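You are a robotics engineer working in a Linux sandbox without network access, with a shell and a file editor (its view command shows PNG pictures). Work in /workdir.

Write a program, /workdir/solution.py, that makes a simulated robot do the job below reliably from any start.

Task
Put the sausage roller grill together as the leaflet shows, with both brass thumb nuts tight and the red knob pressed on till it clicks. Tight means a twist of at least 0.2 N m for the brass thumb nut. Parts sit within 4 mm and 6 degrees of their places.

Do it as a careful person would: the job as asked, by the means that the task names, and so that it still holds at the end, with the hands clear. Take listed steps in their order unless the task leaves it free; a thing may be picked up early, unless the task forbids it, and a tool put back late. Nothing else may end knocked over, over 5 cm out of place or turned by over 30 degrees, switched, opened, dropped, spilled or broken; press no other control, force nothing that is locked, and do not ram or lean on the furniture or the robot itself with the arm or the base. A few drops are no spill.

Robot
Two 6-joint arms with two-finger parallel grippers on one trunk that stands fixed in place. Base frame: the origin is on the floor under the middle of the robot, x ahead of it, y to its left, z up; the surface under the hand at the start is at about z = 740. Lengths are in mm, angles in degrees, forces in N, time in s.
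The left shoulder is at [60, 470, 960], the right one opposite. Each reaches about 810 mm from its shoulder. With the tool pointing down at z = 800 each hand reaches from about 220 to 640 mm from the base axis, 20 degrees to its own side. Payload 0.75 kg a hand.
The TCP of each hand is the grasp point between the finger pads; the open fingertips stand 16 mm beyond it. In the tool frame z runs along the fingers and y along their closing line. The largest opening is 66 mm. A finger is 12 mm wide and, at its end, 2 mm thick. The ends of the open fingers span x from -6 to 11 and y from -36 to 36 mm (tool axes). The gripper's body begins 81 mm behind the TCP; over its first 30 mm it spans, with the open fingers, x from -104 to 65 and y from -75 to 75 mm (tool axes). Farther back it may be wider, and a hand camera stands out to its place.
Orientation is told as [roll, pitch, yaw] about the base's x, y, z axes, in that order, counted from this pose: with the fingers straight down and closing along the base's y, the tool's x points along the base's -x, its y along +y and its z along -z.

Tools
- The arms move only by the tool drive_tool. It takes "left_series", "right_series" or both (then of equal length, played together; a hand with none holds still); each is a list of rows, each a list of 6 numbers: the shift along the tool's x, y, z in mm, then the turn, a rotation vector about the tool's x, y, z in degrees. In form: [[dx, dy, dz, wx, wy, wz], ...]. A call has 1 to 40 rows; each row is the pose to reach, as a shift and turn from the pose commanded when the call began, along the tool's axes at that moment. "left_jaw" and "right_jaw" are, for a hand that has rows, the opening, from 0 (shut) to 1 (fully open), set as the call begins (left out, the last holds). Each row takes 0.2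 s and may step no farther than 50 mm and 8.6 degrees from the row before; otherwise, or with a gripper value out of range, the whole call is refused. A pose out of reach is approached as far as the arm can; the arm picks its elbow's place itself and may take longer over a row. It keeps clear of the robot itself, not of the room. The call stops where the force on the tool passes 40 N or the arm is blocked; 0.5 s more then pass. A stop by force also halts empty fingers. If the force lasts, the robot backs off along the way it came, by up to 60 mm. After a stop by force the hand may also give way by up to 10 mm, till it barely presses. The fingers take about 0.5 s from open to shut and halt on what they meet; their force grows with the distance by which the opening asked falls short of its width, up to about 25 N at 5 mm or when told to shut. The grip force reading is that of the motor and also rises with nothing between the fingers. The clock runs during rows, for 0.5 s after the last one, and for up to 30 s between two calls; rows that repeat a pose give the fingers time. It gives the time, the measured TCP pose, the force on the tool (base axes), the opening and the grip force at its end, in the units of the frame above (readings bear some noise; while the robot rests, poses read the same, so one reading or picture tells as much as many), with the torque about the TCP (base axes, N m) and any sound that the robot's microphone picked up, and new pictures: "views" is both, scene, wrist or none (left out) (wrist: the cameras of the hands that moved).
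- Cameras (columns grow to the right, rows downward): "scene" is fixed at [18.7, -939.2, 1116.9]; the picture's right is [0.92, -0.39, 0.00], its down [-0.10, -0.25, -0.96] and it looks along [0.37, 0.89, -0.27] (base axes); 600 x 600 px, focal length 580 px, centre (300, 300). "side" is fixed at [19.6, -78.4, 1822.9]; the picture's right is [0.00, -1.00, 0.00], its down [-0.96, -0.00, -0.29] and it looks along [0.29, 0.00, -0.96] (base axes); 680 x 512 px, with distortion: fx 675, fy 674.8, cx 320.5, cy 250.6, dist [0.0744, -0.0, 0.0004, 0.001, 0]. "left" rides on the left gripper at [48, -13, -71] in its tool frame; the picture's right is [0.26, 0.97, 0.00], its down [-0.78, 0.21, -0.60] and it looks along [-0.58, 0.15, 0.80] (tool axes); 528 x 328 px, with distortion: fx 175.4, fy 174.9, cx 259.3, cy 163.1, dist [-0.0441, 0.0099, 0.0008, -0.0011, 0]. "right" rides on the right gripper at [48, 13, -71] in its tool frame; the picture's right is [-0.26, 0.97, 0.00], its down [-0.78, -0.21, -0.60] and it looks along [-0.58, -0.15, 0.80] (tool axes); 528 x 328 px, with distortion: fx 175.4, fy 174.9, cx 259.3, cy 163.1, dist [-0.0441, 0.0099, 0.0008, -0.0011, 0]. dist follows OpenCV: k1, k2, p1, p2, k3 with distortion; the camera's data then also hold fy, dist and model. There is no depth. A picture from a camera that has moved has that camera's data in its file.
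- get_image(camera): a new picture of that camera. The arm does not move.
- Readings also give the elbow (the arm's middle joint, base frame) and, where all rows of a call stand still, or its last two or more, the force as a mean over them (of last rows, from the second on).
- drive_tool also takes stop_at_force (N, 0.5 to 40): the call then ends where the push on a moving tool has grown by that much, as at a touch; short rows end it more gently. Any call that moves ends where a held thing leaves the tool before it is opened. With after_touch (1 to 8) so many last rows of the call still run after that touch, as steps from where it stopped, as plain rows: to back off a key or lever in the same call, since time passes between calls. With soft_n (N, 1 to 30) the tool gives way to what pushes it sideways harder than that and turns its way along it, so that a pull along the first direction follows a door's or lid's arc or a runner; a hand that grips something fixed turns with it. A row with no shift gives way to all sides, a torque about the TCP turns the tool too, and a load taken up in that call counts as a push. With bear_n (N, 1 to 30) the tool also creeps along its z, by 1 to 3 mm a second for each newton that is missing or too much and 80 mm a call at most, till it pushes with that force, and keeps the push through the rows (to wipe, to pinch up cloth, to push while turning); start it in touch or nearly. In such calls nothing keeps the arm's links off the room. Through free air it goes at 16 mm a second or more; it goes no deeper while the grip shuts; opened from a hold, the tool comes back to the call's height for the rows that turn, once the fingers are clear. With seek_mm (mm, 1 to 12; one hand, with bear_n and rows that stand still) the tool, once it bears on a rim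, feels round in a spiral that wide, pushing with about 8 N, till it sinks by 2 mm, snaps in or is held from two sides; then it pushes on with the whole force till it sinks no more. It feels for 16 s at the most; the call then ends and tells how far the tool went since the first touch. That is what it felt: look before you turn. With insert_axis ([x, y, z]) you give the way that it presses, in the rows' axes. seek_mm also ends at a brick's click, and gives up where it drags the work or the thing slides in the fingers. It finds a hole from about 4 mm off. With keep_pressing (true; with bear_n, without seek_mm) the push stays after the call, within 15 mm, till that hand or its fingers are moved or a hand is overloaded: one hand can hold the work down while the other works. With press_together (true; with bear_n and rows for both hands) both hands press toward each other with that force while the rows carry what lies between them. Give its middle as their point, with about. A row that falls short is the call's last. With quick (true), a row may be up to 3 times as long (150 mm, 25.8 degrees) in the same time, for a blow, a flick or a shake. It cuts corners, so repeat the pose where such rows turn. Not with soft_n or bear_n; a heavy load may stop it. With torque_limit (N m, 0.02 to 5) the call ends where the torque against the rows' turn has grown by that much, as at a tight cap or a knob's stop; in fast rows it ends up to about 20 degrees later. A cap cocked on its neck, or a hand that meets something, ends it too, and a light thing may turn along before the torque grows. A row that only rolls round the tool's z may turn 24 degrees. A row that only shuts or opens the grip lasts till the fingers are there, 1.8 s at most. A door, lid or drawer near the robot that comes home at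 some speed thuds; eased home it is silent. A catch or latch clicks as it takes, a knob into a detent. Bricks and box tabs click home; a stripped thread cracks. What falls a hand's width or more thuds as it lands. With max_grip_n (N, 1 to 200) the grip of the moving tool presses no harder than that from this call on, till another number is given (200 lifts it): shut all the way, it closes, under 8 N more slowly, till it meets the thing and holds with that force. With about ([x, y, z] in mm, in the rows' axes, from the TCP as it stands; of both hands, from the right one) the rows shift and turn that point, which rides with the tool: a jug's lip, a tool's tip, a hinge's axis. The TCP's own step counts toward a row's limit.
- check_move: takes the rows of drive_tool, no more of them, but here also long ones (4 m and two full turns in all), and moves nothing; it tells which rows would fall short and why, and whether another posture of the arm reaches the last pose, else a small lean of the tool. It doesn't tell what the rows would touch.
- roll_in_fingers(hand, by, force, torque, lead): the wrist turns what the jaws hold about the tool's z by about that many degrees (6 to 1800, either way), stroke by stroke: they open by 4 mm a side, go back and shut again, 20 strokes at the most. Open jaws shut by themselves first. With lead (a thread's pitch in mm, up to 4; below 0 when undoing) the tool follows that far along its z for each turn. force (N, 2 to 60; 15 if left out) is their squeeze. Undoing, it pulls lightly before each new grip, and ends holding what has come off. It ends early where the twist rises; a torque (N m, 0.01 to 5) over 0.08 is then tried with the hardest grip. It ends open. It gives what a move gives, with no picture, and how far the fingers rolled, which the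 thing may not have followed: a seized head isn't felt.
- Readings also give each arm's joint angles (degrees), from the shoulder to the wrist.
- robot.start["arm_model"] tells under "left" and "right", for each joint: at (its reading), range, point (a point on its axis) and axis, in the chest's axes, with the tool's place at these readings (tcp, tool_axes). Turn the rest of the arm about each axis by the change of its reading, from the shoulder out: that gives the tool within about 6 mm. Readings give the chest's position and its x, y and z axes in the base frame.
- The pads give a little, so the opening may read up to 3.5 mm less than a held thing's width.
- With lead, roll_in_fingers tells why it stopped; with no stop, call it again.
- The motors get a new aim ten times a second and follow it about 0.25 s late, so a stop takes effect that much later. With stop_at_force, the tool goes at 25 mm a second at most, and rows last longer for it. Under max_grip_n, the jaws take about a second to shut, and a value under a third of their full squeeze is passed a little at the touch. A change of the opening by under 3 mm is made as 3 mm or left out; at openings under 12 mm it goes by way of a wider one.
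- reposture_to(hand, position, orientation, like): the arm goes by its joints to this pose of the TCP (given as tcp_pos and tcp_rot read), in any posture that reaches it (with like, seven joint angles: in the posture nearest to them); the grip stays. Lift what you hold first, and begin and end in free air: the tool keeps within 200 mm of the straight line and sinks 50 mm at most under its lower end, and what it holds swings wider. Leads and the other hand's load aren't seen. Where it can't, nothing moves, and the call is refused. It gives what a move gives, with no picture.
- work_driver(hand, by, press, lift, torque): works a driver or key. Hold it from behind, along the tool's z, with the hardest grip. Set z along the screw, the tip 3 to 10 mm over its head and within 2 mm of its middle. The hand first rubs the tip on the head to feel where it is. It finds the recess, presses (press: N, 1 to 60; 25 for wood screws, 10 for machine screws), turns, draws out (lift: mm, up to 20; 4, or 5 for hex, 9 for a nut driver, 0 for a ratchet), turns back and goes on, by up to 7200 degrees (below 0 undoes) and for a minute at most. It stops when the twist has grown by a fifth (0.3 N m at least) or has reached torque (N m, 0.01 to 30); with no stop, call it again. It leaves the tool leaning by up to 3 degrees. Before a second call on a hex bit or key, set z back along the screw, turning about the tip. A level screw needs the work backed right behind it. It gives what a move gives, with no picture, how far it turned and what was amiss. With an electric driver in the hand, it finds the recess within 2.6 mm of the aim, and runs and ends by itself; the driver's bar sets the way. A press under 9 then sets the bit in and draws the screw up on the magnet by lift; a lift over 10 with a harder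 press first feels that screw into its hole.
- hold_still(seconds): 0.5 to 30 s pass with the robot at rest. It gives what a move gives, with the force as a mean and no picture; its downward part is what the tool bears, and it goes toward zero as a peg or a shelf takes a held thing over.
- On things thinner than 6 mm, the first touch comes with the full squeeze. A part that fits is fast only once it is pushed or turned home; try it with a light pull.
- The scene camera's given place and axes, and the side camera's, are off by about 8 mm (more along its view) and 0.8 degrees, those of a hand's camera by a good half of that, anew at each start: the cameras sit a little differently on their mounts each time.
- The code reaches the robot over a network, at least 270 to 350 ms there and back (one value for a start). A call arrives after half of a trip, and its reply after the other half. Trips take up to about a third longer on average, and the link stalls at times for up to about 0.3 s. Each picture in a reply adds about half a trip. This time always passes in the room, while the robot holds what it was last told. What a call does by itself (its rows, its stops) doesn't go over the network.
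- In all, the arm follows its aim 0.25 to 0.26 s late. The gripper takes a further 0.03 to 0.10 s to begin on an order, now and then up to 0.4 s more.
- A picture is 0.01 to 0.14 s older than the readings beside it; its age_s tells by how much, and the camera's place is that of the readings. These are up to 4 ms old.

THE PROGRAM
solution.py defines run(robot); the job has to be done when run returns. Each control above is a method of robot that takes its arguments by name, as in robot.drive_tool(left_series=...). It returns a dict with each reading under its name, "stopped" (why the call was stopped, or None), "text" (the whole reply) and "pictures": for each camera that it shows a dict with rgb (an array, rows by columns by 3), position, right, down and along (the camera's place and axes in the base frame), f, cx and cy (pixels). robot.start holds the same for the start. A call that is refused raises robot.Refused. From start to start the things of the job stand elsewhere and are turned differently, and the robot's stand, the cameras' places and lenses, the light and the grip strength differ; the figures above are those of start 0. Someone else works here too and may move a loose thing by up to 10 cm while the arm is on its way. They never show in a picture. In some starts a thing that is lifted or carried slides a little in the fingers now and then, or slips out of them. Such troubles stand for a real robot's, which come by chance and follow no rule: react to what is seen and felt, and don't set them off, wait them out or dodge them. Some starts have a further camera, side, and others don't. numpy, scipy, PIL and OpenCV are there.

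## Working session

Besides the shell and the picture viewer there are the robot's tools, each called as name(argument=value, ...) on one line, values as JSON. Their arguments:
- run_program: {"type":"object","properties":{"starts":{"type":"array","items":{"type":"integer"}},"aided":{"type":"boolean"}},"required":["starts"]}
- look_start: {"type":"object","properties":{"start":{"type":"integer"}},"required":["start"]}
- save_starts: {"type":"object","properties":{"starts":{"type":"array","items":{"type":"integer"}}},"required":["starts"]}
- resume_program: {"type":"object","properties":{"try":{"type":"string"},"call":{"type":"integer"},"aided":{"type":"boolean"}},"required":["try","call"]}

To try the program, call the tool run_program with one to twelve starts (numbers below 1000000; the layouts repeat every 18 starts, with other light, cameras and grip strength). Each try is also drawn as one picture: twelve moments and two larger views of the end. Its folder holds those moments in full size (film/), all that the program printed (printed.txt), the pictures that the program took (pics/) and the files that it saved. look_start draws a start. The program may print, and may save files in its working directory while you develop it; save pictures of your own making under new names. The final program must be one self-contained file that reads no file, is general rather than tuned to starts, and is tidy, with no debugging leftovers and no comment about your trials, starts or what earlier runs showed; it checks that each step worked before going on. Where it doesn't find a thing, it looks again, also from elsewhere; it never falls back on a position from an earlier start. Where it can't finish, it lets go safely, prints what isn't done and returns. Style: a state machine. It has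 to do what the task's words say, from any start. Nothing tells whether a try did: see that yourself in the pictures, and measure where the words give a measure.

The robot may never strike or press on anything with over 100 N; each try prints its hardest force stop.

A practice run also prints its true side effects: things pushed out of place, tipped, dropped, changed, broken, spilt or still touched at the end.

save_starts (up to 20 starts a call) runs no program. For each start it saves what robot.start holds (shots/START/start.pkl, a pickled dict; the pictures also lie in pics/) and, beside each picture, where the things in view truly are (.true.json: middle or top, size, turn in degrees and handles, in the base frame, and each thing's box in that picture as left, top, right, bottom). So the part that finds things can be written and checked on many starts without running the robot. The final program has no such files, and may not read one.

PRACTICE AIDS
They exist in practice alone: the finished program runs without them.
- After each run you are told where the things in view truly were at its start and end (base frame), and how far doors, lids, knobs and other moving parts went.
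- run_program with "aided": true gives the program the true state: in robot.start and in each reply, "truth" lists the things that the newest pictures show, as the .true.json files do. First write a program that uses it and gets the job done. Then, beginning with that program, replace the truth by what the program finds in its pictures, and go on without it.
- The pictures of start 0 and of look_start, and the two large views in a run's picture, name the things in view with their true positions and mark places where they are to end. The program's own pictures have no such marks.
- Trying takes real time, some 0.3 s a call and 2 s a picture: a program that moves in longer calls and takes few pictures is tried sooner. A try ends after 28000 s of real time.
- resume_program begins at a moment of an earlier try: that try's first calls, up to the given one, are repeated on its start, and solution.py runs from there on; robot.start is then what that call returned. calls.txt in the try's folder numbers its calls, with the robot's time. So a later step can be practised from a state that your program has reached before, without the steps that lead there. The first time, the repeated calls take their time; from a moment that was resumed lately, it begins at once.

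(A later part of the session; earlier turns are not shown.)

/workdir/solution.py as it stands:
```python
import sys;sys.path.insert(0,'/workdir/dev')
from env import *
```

run_program(starts=[72,74,75,76,79,80,82,83,84,86,88,89])

```text
start 72: the program ran to its end; ended at 1455 s after 669 calls; force stops 0; side effects: none; picture: runs/035_start72/film.png
truly, at the start (base frame, mm): roller grill body middle [412.0, -67.0, 818.0], turned 167.0 degrees; grease pan middle [448.0, -295.0, 762.0], turned -90.0 degrees; steel roller middle [295.0, 215.0, 774.0], turned -90.0 degrees; steel roller middle [353.0, 215.0, 774.0], turned -90.0 degrees; steel roller middle [411.0, 215.0, 774.0], turned -90.0 degrees; steel roller middle [469.0, 215.0, 774.0], turned -90.0 degrees; steel roller middle [527.0, 215.0, 774.0], turned -90.0 degrees; black keeper bar middle [450.0, -412.0, 757.0], turned -90.0 degrees; black keeper bar middle [450.0, -462.0, 757.0], turned -90.0 degrees; brass thumb nut middle [266.0, -227.0, 760.0], turned -48.0 degrees; brass thumb nut middle [272.0, -346.0, 760.0], turned 149.0 degrees; red heat knob middle [293.0, -439.0, 763.0], turned -131.0 degrees; blue prep board middle [410.0, -60.0, 746.0], turned -90.0 degrees; roller cradle middle [410.0, 215.0, 764.0], turned -90.0 degrees; roller grill leaflet middle [692.0, -14.0, 873.0], turned -88.0 degrees
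truly, at the end (base frame, mm): roller grill body middle [412.0, -67.0, 818.0], turned 167.0 degrees; grease pan middle [447.0, -61.0, 808.0], turned 168.0 degrees; steel roller middle [429.0, -138.0, 836.0], turned 167.0 degrees; steel roller middle [435.0, -106.0, 836.0], turned 167.0 degrees; steel roller middle [450.0, -41.0, 836.0], turned 167.0 degrees; steel roller middle [457.0, -10.0, 836.0], turned -13.0 degrees; steel roller middle [444.0, -74.0, 836.0], turned 167.0 degrees; black keeper bar middle [361.0, -56.0, 865.0], turned -13.0 degrees; black keeper bar middle [526.0, -94.0, 865.0], turned -12.0 degrees; brass thumb nut middle [380.0, 32.0, 879.0], turned -123.0 degrees; brass thumb nut middle [546.0, -5.0, 879.0], turned 37.0 degrees; red heat knob middle [330.0, -3.0, 826.0], turned -138.0 degrees; roller cradle middle [411.0, 215.0, 764.0], turned -90.0 degrees
Done: the pan
Done: roller 1
Done: roller 2
Done: roller 3
Done: roller 4
Done: roller 5
Done: bar 1
Trouble in fit: stopped in row 7 (right hand): the held thing left the tool; the commanded pose is now the measured one
Done: bar 2
Done: nut 1
Done: nut 2
Trouble in fetch: the knob has been moved
Done: the knob
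The grill is put together.

start 74: the program ran to its end; ended at 1212 s after 548 calls; force stops 0; side effects: none; picture: runs/035_start74/film.png
truly, at the start (base frame, mm): roller grill body middle [470.0, -111.0, 818.0], turned -90.0 degrees; grease pan middle [498.0, -345.0, 762.0], turned -90.0 degrees; steel roller middle [345.0, 165.0, 774.0], turned -90.0 degrees; steel roller middle [403.0, 165.0, 774.0], turned -90.0 degrees; steel roller middle [461.0, 165.0, 774.0], turned -90.0 degrees; steel roller middle [519.0, 165.0, 774.0], turned -90.0 degrees; steel roller middle [577.0, 165.0, 774.0], turned -90.0 degrees; black keeper bar middle [500.0, -462.0, 757.0], turned -90.0 degrees; black keeper bar middle [500.0, -512.0, 757.0], turned -90.0 degrees; brass thumb nut middle [290.0, -43.0, 752.0], turned -127.0 degrees; brass thumb nut middle [317.0, -406.0, 760.0], turned 131.0 degrees; red heat knob middle [348.0, -477.0, 763.0], turned -113.0 degrees; blue prep board middle [460.0, -110.0, 746.0], turned -90.0 degrees; roller cradle middle [460.0, 165.0, 764.0], turned -90.0 degrees
truly, at the end (base frame, mm): roller grill body middle [470.0, -110.0, 818.0], turned -90.0 degrees; grease pan middle [457.0, -76.0, 808.0], turned -90.0 degrees; steel roller middle [437.0, -79.0, 836.0], turned 90.0 degrees; steel roller middle [470.0, -76.0, 836.0], turned -90.0 degrees; steel roller middle [503.0, -78.0, 836.0], turned 90.0 degrees; steel roller middle [536.0, -79.0, 836.0], turned -90.0 degrees; steel roller middle [404.0, -76.0, 836.0], turned -90.0 degrees; black keeper bar middle [470.0, -162.0, 865.0], turned -90.0 degrees; black keeper bar middle [470.0, 8.0, 865.0], turned 90.0 degrees; brass thumb nut middle [379.0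, -162.0, 879.0], turned 143.0 degrees; brass thumb nut middle [380.0, 8.0, 879.0], turned -117.0 degrees; red heat knob middle [424.0, -204.0, 826.0], turned -2.0 degrees; roller cradle middle [460.0, 165.0, 764.0], turned -90.0 degrees; blue prep board middle [460.0, -110.0, 746.0], turned -90.0 degrees
Done: the pan
Done: roller 1
Done: roller 2
Done: roller 3
Done: roller 4
Done: roller 5
Done: bar 1
Done: bar 2
Done: nut 1
Done: nut 2
Done: the knob
The grill is put together.

start 75: the program ran to its end; ended at 1214 s after 523 calls; force stops 0; side effects: none; picture: runs/035_start75/film.png
truly, at the start (base frame, mm): roller grill body middle [466.0, -63.0, 818.0], turned -91.0 degrees; grease pan middle [490.0, -298.0, 762.0], turned -91.0 degrees; steel roller middle [345.0, 215.0, 774.0], turned -91.0 degrees; steel roller middle [403.0, 214.0, 774.0], turned -91.0 degrees; steel roller middle [461.0, 213.0, 774.0], turned -91.0 degrees; steel roller middle [519.0, 212.0, 774.0], turned -91.0 degrees; steel roller middle [577.0, 211.0, 774.0], turned -91.0 degrees; black keeper bar middle [450.0, -419.0, 757.0], turned 87.0 degrees; black keeper bar middle [489.0, -465.0, 757.0], turned -91.0 degrees; brass thumb nut middle [282.0, -82.0, 753.0], turned 88.0 degrees; brass thumb nut middle [333.0, -320.0, 760.0], turned -91.0 degrees; red heat knob middle [331.0, -369.0, 763.0], turned -16.0 degrees; roller cradle middle [460.0, 213.0, 764.0], turned -91.0 degrees; blue prep board middle [456.0, -62.0, 746.0], turned -91.0 degrees
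truly, at the end (base frame, mm): roller grill body middle [466.0, -63.0, 818.0], turned -91.0 degrees; grease pan middle [453.0, -31.0, 808.0], turned -91.0 degrees; steel roller middle [434.0, -28.0, 836.0], turned -91.0 degrees; steel roller middle [467.0, -29.0, 836.0], turned -91.0 degrees; steel roller middle [500.0, -32.0, 836.0], turned -91.0 degrees; steel roller middle [532.0, -32.0, 836.0], turned -91.0 degrees; steel roller middle [401.0, -31.0, 836.0], turned -91.0 degrees; black keeper bar middle [465.0, -116.0, 865.0], turned 89.0 degrees; black keeper bar middle [468.0, 54.0, 865.0], turned -91.0 degrees; brass thumb nut middle [375.0, -114.0, 879.0], turned 146.0 degrees; brass thumb nut middle [378.0, 56.0, 879.0], turned -158.0 degrees; red heat knob middle [419.0, -157.0, 826.0], turned 63.0 degrees; roller cradle middle [461.0, 213.0, 764.0], turned -91.0 degrees
Trouble in fit: stopped in row 4 (right hand): the held thing left the tool; the commanded pose is now the measured one
Done: the pan
Done: roller 1
Trouble in fetch: the fingers did not get to the roller
Done: roller 2
Done: roller 3
Done: roller 4
Done: roller 5
Done: bar 1
Done: bar 2
Done: nut 1
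Done: nut 2
Done: the knob
The grill is put together.

start 76: the program ran to its end; ended at 467 s after 229 calls; force stops 0; side effects: grill roller on the floor; picture: runs/035_start76/film.png
truly, at the start (base frame, mm): roller grill body middle [461.0, -111.0, 818.0], turned -90.0 degrees; grease pan middle [489.0, -346.0, 762.0], turned -90.0 degrees; steel roller middle [337.0, 165.0, 774.0], turned -90.0 degrees; steel roller middle [395.0, 165.0, 774.0], turned -90.0 degrees; steel roller middle [453.0, 164.0, 774.0], turned -90.0 degrees; steel roller middle [511.0, 164.0, 774.0], turned -90.0 degrees; steel roller middle [569.0, 164.0, 774.0], turned -90.0 degrees; black keeper bar middle [599.0, -468.0, 757.0], turned -94.0 degrees; black keeper bar middle [490.0, -513.0, 757.0], turned -90.0 degrees; brass thumb nut middle [308.0, -251.0, 760.0], turned -76.0 degrees; brass thumb nut middle [352.0, -363.0, 760.0], turned 82.0 degrees; red heat knob middle [338.0, -499.0, 763.0], turned -147.0 degrees; roller cradle middle [452.0, 164.0, 764.0], turned -90.0 degrees; blue prep board middle [451.0, -111.0, 746.0], turned -90.0 degrees
truly, at the end (base frame, mm): roller grill body middle [461.0, -111.0, 818.0], turned -90.0 degrees; grease pan middle [447.0, -79.0, 808.0], turned -91.0 degrees; steel roller middle [337.0, 165.0, 774.0], turned -90.0 degrees; steel roller middle [395.0, 165.0, 774.0], turned -90.0 degrees; steel roller middle [453.0, 164.0, 774.0], turned -90.0 degrees; steel roller middle [473.0, 1030.0, 12.0], turned -165.0 degrees; steel roller middle [569.0, 164.0, 774.0], turned -90.0 degrees; black keeper bar middle [599.0, -468.0, 757.0], turned -94.0 degrees; black keeper bar middle [490.0, -513.0, 757.0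], turned -90.0 degrees; brass thumb nut middle [308.0, -251.0, 760.0], turned -76.0 degrees; brass thumb nut middle [352.0, -363.0, 760.0], turned 82.0 degrees; red heat knob middle [338.0, -499.0, 763.0], turned -147.0 degrees; roller cradle middle [452.0, 164.0, 764.0], turned -90.0 degrees
Done: the pan
Trouble in fetch: the roller was not seen in the other hand
Trouble in fetch: stopped in row 3 (left hand): the held thing left the tool; the commanded pose is now the measured one
Trouble in fetch: stopped in row 3 (left hand): the held thing left the tool; the commanded pose is now the measured one
Trouble in fetch: stopped in row 3 (left hand): the held thing left the tool; the commanded pose is now the measured one
Trouble in fetch: stopped in row 8 (left hand): the held thing left the tool; the commanded pose is now the measured one
Trouble in fetch: the grip on the roller missed
Trouble in fetch: the grip on the roller missed
Trouble in fetch: the grip on the roller missed
Not done: roller 1, roller 2, roller 3, roller 4, roller 5, bar 1, bar 2, nut 1, nut 2, the knob

start 79: the program ran to its end; ended at 1250 s after 548 calls; force stops 0; side effects: none; picture: runs/035_start79/film.png
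truly, at the start (base frame, mm): roller grill body middle [520.0, -61.0, 818.0], turned -90.0 degrees; grease pan middle [548.0, -295.0, 762.0], turned -90.0 degrees; steel roller middle [395.0, 215.0, 774.0], turned -90.0 degrees; steel roller middle [453.0, 215.0, 774.0], turned -90.0 degrees; steel roller middle [511.0, 215.0, 774.0], turned -90.0 degrees; steel roller middle [569.0, 215.0, 774.0], turned -90.0 degrees; steel roller middle [627.0, 215.0, 774.0], turned -90.0 degrees; black keeper bar middle [550.0, -412.0, 757.0], turned -90.0 degrees; black keeper bar middle [560.0, -458.0, 757.0], turned -100.0 degrees; brass thumb nut middle [384.0, -515.0, 754.0], turned -1.0 degrees; brass thumb nut middle [400.0, -335.0, 760.0], turned -63.0 degrees; red heat knob middle [412.0, -413.0, 763.0], turned 171.0 degrees; roller cradle middle [510.0, 215.0, 764.0], turned -90.0 degrees; blue prep board middle [510.0, -60.0, 746.0], turned -90.0 degrees
truly, at the end (base frame, mm): roller grill body middle [520.0, -60.0, 818.0], turned -90.0 degrees; grease pan middle [507.0, -28.0, 808.0], turned -90.0 degrees; steel roller middle [488.0, -29.0, 836.0], turned 90.0 degrees; steel roller middle [520.0, -27.0, 836.0], turned -90.0 degrees; steel roller middle [553.0, -28.0, 836.0], turned -90.0 degrees; steel roller middle [586.0, -28.0, 836.0], turned -90.0 degrees; steel roller middle [455.0, -29.0, 836.0], turned -90.0 degrees; black keeper bar middle [521.0, -112.0, 865.0], turned -90.0 degrees; black keeper bar middle [520.0, 56.0, 865.0], turned 90.0 degrees; brass thumb nut middle [430.0, 57.0, 879.0], turned 174.0 degrees; brass thumb nut middle [430.0, -113.0, 879.0], turned -53.0 degrees; red heat knob middle [475.0, -155.0, 826.0], turned -95.0 degrees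; roller cradle middle [510.0, 215.0, 764.0], turned -90.0 degrees
Done: the pan
Done: roller 1
Done: roller 2
Done: roller 3
Done: roller 4
Done: roller 5
Done: bar 1
Done: bar 2
Done: nut 1
Done: nut 2
Done: the knob
The grill is put together.

start 80: the program ran to its end; ended at 913 s after 422 calls; force stops 0; side effects: none; picture: runs/035_start80/film.png
truly, at the start (base frame, mm): roller grill body middle [468.0, -99.0, 818.0], turned -90.0 degrees; grease pan middle [497.0, -333.0, 762.0], turned -90.0 degrees; steel roller middle [341.0, 176.0, 774.0], turned -90.0 degrees; steel roller middle [399.0, 176.0, 774.0], turned -90.0 degrees; steel roller middle [457.0, 176.0, 774.0], turned -90.0 degrees; steel roller middle [515.0, 177.0, 774.0], turned -90.0 degrees; steel roller middle [573.0, 177.0, 774.0], turned -90.0 degrees; black keeper bar middle [500.0, -450.0, 757.0], turned -90.0 degrees; black keeper bar middle [500.0, -500.0, 757.0], turned -90.0 degrees; brass thumb nut middle [305.0, -124.0, 760.0], turned -12.0 degrees; brass thumb nut middle [349.0, -380.0, 760.0], turned 51.0 degrees; red heat knob middle [325.0, -507.0, 763.0], turned 36.0 degrees; blue prep board middle [458.0, -99.0, 746.0], turned -90.0 degrees; roller cradle middle [457.0, 176.0, 764.0], turned -90.0 degrees
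truly, at the end (base frame, mm): roller grill body middle [468.0, -99.0, 818.0], turned -90.0 degrees; grease pan middle [455.0, -66.0, 808.0], turned -90.0 degrees; steel roller middle [436.0, -68.0, 836.0], turned 90.0 degrees; steel roller middle [468.0, -66.0, 836.0], turned -90.0 degrees; steel roller middle [501.0, -65.0, 836.0], turned -90.0 degrees; steel roller middle [535.0, -66.0, 836.0], turned -90.0 degrees; steel roller middle [403.0, -66.0, 836.0], turned -90.0 degrees; black keeper bar middle [468.0, -151.0, 865.0], turned -90.0 degrees; black keeper bar middle [469.0, 19.0, 865.0], turned 90.0 degrees; brass thumb nut middle [265.0, -118.0, 748.0], turned -149.0 degrees; brass thumb nut middle [379.0, -152.0, 879.0], turned 97.0 degrees; red heat knob middle [325.0, -507.0, 763.0], turned 36.0 degrees; roller cradle middle [455.0, 177.0, 764.0], turned -89.0 degrees; blue prep board middle [458.0, -99.0, 746.0], turned -90.0 degrees
Done: the pan
Done: roller 1
Done: roller 2
Done: roller 3
Done: roller 4
Done: roller 5
Done: bar 1
Done: bar 2
Trouble in fit: stopped in row 6 (right hand): the held thing left the tool; the commanded pose is now the measured one
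Done: nut 1
Trouble in fetch: no way was found to bring nut 2 to its place
Trouble in fetch: no way was found to bring nut 2 to its place
Trouble in fetch: no way was found to bring nut 2 to its place
Trouble in fetch: no way was found to bring nut 2 to its place
Trouble in fetch: no way was found to bring nut 2 to its place
Trouble in fetch: no way was found to bring nut 2 to its place
Trouble in fetch: no way was found to bring nut 2 to its place
Trouble in fetch: no way was found to bring nut 2 to its place
Not done: nut 2, the knob

start 82: the program ran to its end; ended at 909 s after 439 calls; force stops 0; side effects: none; picture: runs/035_start82/film.png
truly, at the start (base frame, mm): roller grill body middle [533.0, -95.0, 818.0], turned 80.0 degrees; grease pan middle [549.0, -346.0, 762.0], turned -90.0 degrees; steel roller middle [392.0, 163.0, 774.0], turned -90.0 degrees; steel roller middle [450.0, 163.0, 774.0], turned -90.0 degrees; steel roller middle [508.0, 164.0, 774.0], turned -90.0 degrees; steel roller middle [566.0, 164.0, 774.0], turned -90.0 degrees; steel roller middle [624.0, 165.0, 774.0], turned -90.0 degrees; black keeper bar middle [552.0, -463.0, 757.0], turned -90.0 degrees; black keeper bar middle [553.0, -513.0, 757.0], turned -90.0 degrees; brass thumb nut middle [381.0, 9.0, 760.0], turned 5.0 degrees; brass thumb nut middle [405.0, -506.0, 760.0], turned -64.0 degrees; red heat knob middle [390.0, -377.0, 763.0], turned 43.0 degrees; roller cradle middle [507.0, 164.0, 764.0], turned -90.0 degrees; blue prep board middle [509.0, -111.0, 746.0], turned -90.0 degrees
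truly, at the end (base frame, mm): roller grill body middle [533.0, -95.0, 818.0], turned 80.0 degrees; grease pan middle [571.0, -134.0, 808.0], turned 80.0 degrees; steel roller middle [392.0, 163.0, 774.0], turned -90.0 degrees; steel roller middle [450.0, 163.0, 774.0], turned -90.0 degrees; steel roller middle [508.0, 164.0, 774.0], turned -90.0 degrees; steel roller middle [566.0, 164.0, 774.0], turned -90.0 degrees; steel roller middle [624.0, 165.0, 774.0], turned -90.0 degrees; black keeper bar middle [552.0, -463.0, 757.0], turned -90.0 degrees; black keeper bar middle [553.0, -513.0, 757.0], turned -90.0 degrees; brass thumb nut middle [381.0, 9.0, 760.0], turned 5.0 degrees; brass thumb nut middle [405.0, -506.0, 760.0], turned -64.0 degrees; red heat knob middle [390.0, -377.0, 763.0], turned 43.0 degrees; roller cradle middle [507.0, 164.0, 764.0], turned -90.0 degrees
Trouble in fit: the pan has shifted in the fingers
Trouble in recover: stopped in row 4 (right hand): the held thing left the tool; the commanded pose is now the measured one
Trouble in recover: the pan was not found
Trouble in recover: the pan was not found
Trouble in recover: the pan was not found
Trouble in recover: the pan was not found
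Trouble in recover: the pan was not found
Trouble in recover: the pan was not found
Not done: the pan, roller 1, roller 2, roller 3, roller 4, roller 5, bar 1, bar 2, nut 1, nut 2, the knob

start 83: the program ran to its end; ended at 1249 s after 605 calls; force stops 0; side effects: none; picture: runs/035_start83/film.png
truly, at the start (base frame, mm): roller grill body middle [438.0, -54.0, 818.0], turned 26.0 degrees; grease pan middle [498.0, -295.0, 762.0], turned -90.0 degrees; steel roller middle [345.0, 215.0, 774.0], turned -90.0 degrees; steel roller middle [403.0, 215.0, 774.0], turned -90.0 degrees; steel roller middle [461.0, 215.0, 774.0], turned -90.0 degrees; steel roller middle [519.0, 215.0, 774.0], turned -90.0 degrees; steel roller middle [577.0, 215.0, 774.0], turned -90.0 degrees; black keeper bar middle [500.0, -412.0, 757.0], turned -90.0 degrees; black keeper bar middle [491.0, -463.0, 757.0], turned -90.0 degrees; brass thumb nut middle [320.0, -235.0, 760.0], turned -142.0 degrees; brass thumb nut middle [342.0, -320.0, 760.0], turned -90.0 degrees; red heat knob middle [345.0, -395.0, 763.0], turned -90.0 degrees; roller cradle middle [460.0, 215.0, 764.0], turned -90.0 degrees; blue prep board middle [460.0, -60.0, 746.0], turned -90.0 degrees
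truly, at the end (base frame, mm): roller grill body middle [438.0, -55.0, 818.0], turned 25.0 degrees; grease pan middle [415.0, -80.0, 808.0], turned 25.0 degrees; steel roller middle [396.0, -38.0, 836.0], turned 25.0 degrees; steel roller middle [380.0, -9.0, 836.0], turned 25.0 degrees; steel roller middle [407.0, -69.0, 836.0], turned -155.0 degrees; steel roller middle [422.0, -99.0, 836.0], turned -155.0 degrees; steel roller middle [437.0, -128.0, 836.0], turned 25.0 degrees; black keeper bar middle [485.0, -33.0, 865.0], turned -155.0 degrees; black keeper bar middle [332.0, -105.0, 865.0], turned 26.0 degrees; brass thumb nut middle [524.0, -114.0, 879.0], turned -147.0 degrees; brass thumb nut middle [371.0, -186.0, 879.0], turned -115.0 degrees; red heat knob middle [543.0, -55.0, 826.0], turned -10.0 degrees; roller cradle middle [459.0, 215.0, 764.0], turned -90.0 degrees
Done: the pan
Done: roller 1
Done: roller 2
Done: roller 3
Done: roller 4
Done: roller 5
Done: bar 1
Done: bar 2
Done: nut 1
Done: nut 2
Done: the knob
The grill is put together.

start 84: the program ran to its end; ended at 1088 s after 489 calls; force stops 0; side effects: none; picture: runs/035_start84/film.png
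truly, at the start (base frame, mm): roller grill body middle [413.0, -61.0, 818.0], turned -89.0 degrees; grease pan middle [445.0, -295.0, 762.0], turned -89.0 degrees; steel roller middle [284.0, 213.0, 774.0], turned -89.0 degrees; steel roller middle [342.0, 213.0, 774.0], turned -89.0 degrees; steel roller middle [400.0, 214.0, 774.0], turned -89.0 degrees; steel roller middle [458.0, 215.0, 774.0], turned -89.0 degrees; steel roller middle [516.0, 216.0, 774.0], turned -89.0 degrees; black keeper bar middle [432.0, -400.0, 757.0], turned 88.0 degrees; black keeper bar middle [450.0, -462.0, 757.0], turned -89.0 degrees; brass thumb nut middle [269.0, -178.0, 760.0], turned -132.0 degrees; brass thumb nut middle [289.0, -322.0, 760.0], turned -89.0 degrees; red heat knob middle [294.0, -397.0, 763.0], turned -89.0 degrees; roller cradle middle [399.0, 214.0, 764.0], turned -89.0 degrees; blue prep board middle [403.0, -61.0, 746.0], turned -89.0 degrees
truly, at the end (base frame, mm): roller grill body middle [413.0, -61.0, 818.0], turned -89.0 degrees; grease pan middle [399.0, -28.0, 808.0], turned -90.0 degrees; steel roller middle [380.0, -28.0, 836.0], turned -89.0 degrees; steel roller middle [413.0, -27.0, 836.0], turned -89.0 degrees; steel roller middle [446.0, -26.0, 836.0], turned -89.0 degrees; steel roller middle [479.0, -27.0, 836.0], turned -89.0 degrees; steel roller middle [348.0, -28.0, 836.0], turned -89.0 degrees; black keeper bar middle [414.0, -113.0, 865.0], turned 91.0 degrees; black keeper bar middle [413.0, 57.0, 865.0], turned 91.0 degrees; brass thumb nut middle [324.0, -115.0, 879.0], turned -109.0 degrees; brass thumb nut middle [322.0, 55.0, 879.0], turned 175.0 degrees; red heat knob middle [370.0, -156.0, 826.0], turned -7.0 degrees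; roller cradle middle [401.0, 214.0, 764.0], turned -89.0 degrees
Done: the pan
Trouble in fetch: the fingers did not get to the roller
Done: roller 1
Done: roller 2
Done: roller 3
Done: roller 4
Done: roller 5
Done: bar 1
Done: bar 2
Done: nut 1
Done: nut 2
Done: the knob
The grill is put together.

start 86: the program ran to its end; ended at 1497 s after 709 calls; force stops 0; side effects: none; picture: runs/035_start86/film.png
truly, at the start (base frame, mm): roller grill body middle [478.0, -78.0, 818.0], turned 11.0 degrees; grease pan middle [498.0, -345.0, 762.0], turned -90.0 degrees; steel roller middle [345.0, 165.0, 774.0], turned -90.0 degrees; steel roller middle [403.0, 165.0, 774.0], turned -90.0 degrees; steel roller middle [461.0, 165.0, 774.0], turned -90.0 degrees; steel roller middle [519.0, 165.0, 774.0], turned -90.0 degrees; steel roller middle [577.0, 165.0, 774.0], turned -90.0 degrees; black keeper bar middle [500.0, -462.0, 757.0], turned -90.0 degrees; black keeper bar middle [500.0, -512.0, 757.0], turned -90.0 degrees; brass thumb nut middle [306.0, -284.0, 760.0], turned 27.0 degrees; brass thumb nut middle [342.0, -370.0, 760.0], turned -90.0 degrees; red heat knob middle [345.0, -445.0, 763.0], turned -90.0 degrees; roller cradle middle [460.0, 165.0, 764.0], turned -90.0 degrees; blue prep board middle [460.0, -110.0, 746.0], turned -90.0 degrees
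truly, at the end (base frame, mm): roller grill body middle [477.0, -79.0, 818.0], turned 10.0 degrees; grease pan middle [447.0, -98.0, 808.0], turned 10.0 degrees; steel roller middle [449.0, -117.0, 836.0], turned -170.0 degrees; steel roller middle [439.0, -52.0, 836.0], turned 10.0 degrees; steel roller middle [432.0, -20.0, 836.0], turned 10.0 degrees; steel roller middle [443.0, -85.0, 836.0], turned 10.0 degrees; steel roller middle [456.0, -150.0, 836.0], turned 10.0 degrees; black keeper bar middle [528.0, -69.0, 865.0], turned 10.0 degrees; black keeper bar middle [361.0, -101.0, 865.0], turned 10.0 degrees; brass thumb nut middle [544.0, -158.0, 879.0], turned 178.0 degrees; brass thumb nut middle [377.0, -189.0, 879.0], turned -84.0 degrees; red heat knob middle [578.0, -107.0, 826.0], turned -141.0 degrees; roller cradle middle [459.0, 165.0, 764.0], turned -90.0 degrees; blue prep board middle [460.0, -110.0, 746.0], turned -90.0 degrees
Done: the pan
Done: roller 1
Done: roller 2
Done: roller 3
Done: roller 4
Done: roller 5
Trouble in fetch: stopped in row 3 (right hand): the held thing left the tool; the commanded pose is now the measured one
Trouble in fetch: the bar has been moved
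Done: bar 1
Done: bar 2
Done: nut 1
Done: nut 2
Trouble in fit: the body has been moved
Trouble in fasten: the knob did not click
Done: the knob
The grill is put together.

start 88: the program ran to its end; ended at 1501 s after 701 calls; force stops 0; side effects: none; picture: runs/035_start88/film.png
truly, at the start (base frame, mm): roller grill body middle [534.0, -161.0, 818.0], turned -93.0 degrees; grease pan middle [548.0, -395.0, 762.0], turned -90.0 degrees; steel roller middle [395.0, 115.0, 774.0], turned -90.0 degrees; steel roller middle [453.0, 115.0, 774.0], turned -90.0 degrees; steel roller middle [511.0, 115.0, 774.0], turned -90.0 degrees; steel roller middle [569.0, 115.0, 774.0], turned -90.0 degrees; steel roller middle [627.0, 115.0, 774.0], turned -90.0 degrees; black keeper bar middle [550.0, -512.0, 757.0], turned -90.0 degrees; black keeper bar middle [550.0, -562.0, 757.0], turned -90.0 degrees; brass thumb nut middle [341.0, -169.0, 752.0], turned -151.0 degrees; brass thumb nut middle [376.0, -427.0, 760.0], turned -146.0 degrees; red heat knob middle [365.0, -501.0, 763.0], turned 44.0 degrees; blue prep board middle [510.0, -160.0, 746.0], turned -90.0 degrees; roller cradle middle [510.0, 115.0, 764.0], turned -90.0 degrees; roller grill leaflet middle [817.0, -166.0, 873.0], turned -86.0 degrees
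truly, at the end (base frame, mm): roller grill body middle [535.0, -161.0, 818.0], turned -93.0 degrees; grease pan middle [523.0, -126.0, 808.0], turned -93.0 degrees; steel roller middle [470.0, -124.0, 836.0], turned 87.0 degrees; steel roller middle [503.0, -127.0, 836.0], turned -93.0 degrees; steel roller middle [536.0, -127.0, 836.0], turned -93.0 degrees; steel roller middle [569.0, -130.0, 836.0], turned -93.0 degrees; steel roller middle [603.0, -132.0, 836.0], turned -93.0 degrees; black keeper bar middle [532.0, -213.0, 865.0], turned -93.0 degrees; black keeper bar middle [542.0, -43.0, 865.0], turned 86.0 degrees; brass thumb nut middle [442.0, -208.0, 879.0], turned -179.0 degrees; brass thumb nut middle [452.0, -38.0, 879.0], turned -62.0 degrees; red heat knob middle [484.0, -252.0, 826.0], turned 150.0 degrees; blue prep board middle [510.0, -160.0, 746.0], turned -90.0 degrees; roller cradle middle [512.0, 114.0, 764.0], turned -90.0 degrees
Done: the pan
Done: roller 1
Done: roller 2
Done: roller 3
Done: roller 4
Done: roller 5
Done: bar 1
Done: bar 2
Done: nut 1
Trouble in fetch: stopped in row 3 (right hand): the held thing left the tool; the commanded pose is now the measured one
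Trouble in fetch: the nut has shifted in the fingers
Trouble in recover: stopped in row 1 (right hand): the held thing left the tool; the commanded pose is now the measured one
Done: nut 2
Done: the knob
The grill is put together.

start 89: the program ran to its end; ended at 1218 s after 538 calls; force stops 0; side effects: none; picture: runs/035_start89/film.png
truly, at the start (base frame, mm): roller grill body middle [457.0, 62.0, 818.0], turned -91.0 degrees; grease pan middle [483.0, -173.0, 762.0], turned -91.0 degrees; steel roller middle [335.0, 339.0, 774.0], turned -91.0 degrees; steel roller middle [393.0, 339.0, 774.0], turned -91.0 degrees; steel roller middle [451.0, 338.0, 774.0], turned -91.0 degrees; steel roller middle [509.0, 337.0, 774.0], turned -91.0 degrees; steel roller middle [567.0, 336.0, 774.0], turned -91.0 degrees; black keeper bar middle [507.0, -289.0, 757.0], turned 91.0 degrees; black keeper bar middle [482.0, -340.0, 757.0], turned -91.0 degrees; brass thumb nut middle [311.0, -13.0, 760.0], turned -92.0 degrees; brass thumb nut middle [338.0, -283.0, 760.0], turned 130.0 degrees; red heat knob middle [335.0, -344.0, 763.0], turned -62.0 degrees; roller cradle middle [451.0, 338.0, 764.0], turned -91.0 degrees; blue prep board middle [447.0, 63.0, 746.0], turned -91.0 degrees
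truly, at the end (base frame, mm): roller grill body middle [458.0, 62.0, 818.0], turned -91.0 degrees; grease pan middle [446.0, 96.0, 808.0], turned -91.0 degrees; steel roller middle [426.0, 96.0, 836.0], turned -91.0 degrees; steel roller middle [458.0, 95.0, 836.0], turned -91.0 degrees; steel roller middle [492.0, 95.0, 836.0], turned -91.0 degrees; steel roller middle [524.0, 92.0, 836.0], turned 89.0 degrees; steel roller middle [392.0, 97.0, 836.0], turned 89.0 degrees; black keeper bar middle [458.0, 10.0, 865.0], turned 89.0 degrees; black keeper bar middle [459.0, 180.0, 865.0], turned 89.0 degrees; brass thumb nut middle [367.0, 11.0, 879.0], turned -159.0 degrees; brass thumb nut middle [370.0, 181.0, 879.0], turned -11.0 degrees; red heat knob middle [412.0, -32.0, 826.0], turned 47.0 degrees; roller cradle middle [452.0, 338.0, 764.0], turned -91.0 degrees
Done: the pan
Done: roller 1
Done: roller 2
Done: roller 3
Done: roller 4
Trouble in fit: stopped in row 4 (left hand): the held thing left the tool; the commanded pose is now the measured one
Done: roller 5
Done: bar 1
Done: bar 2
Done: nut 1
Done: nut 2
Done: the knob
The grill is put together.
```

```bash
cd /workdir; ls; wc -l src/*; cat stub.sh; cat build.py
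```

```text
__pycache__
build.py
dev
lst.py
mont.py
pics
runs
shots
solution.py
src
start0
stub.sh
tmp
zoom.py
   106 src/a_geometry.py
   129 src/b_shapes.py
   197 src/c_picture.py
   162 src/d_parts.py
   240 src/e_arm.py
   339 src/f_world.py
   138 src/g_cell.py
   208 src/h_plan.py
    97 src/i_handling.py
   220 src/j_fitting.py
   171 src/k_machine.py
  2007 total
printf "import sys;sys.path.insert(0,'/workdir/dev')\nfrom env import *\n" > /workdir/solution.py
"""concatenate src/*.py into solution.py without the development lines"""
import ast,glob,re,sys
src=''.join(open(f).read() for f in sorted(glob.glob('/workdir/src/[a-z]_*.py')))
out=[]
for line in src.split('\n'):
    if re.search(r'\blog\(|\bsave\(|\bONLY\b|last_edges|# DEV',line): continue
    out.append(line)
text='\n'.join(out)
ast.parse(text)
open(sys.argv[1] if len(sys.argv)>1 else '/workdir/solution.py','w').write(text)
print(len(out),'lines')
```

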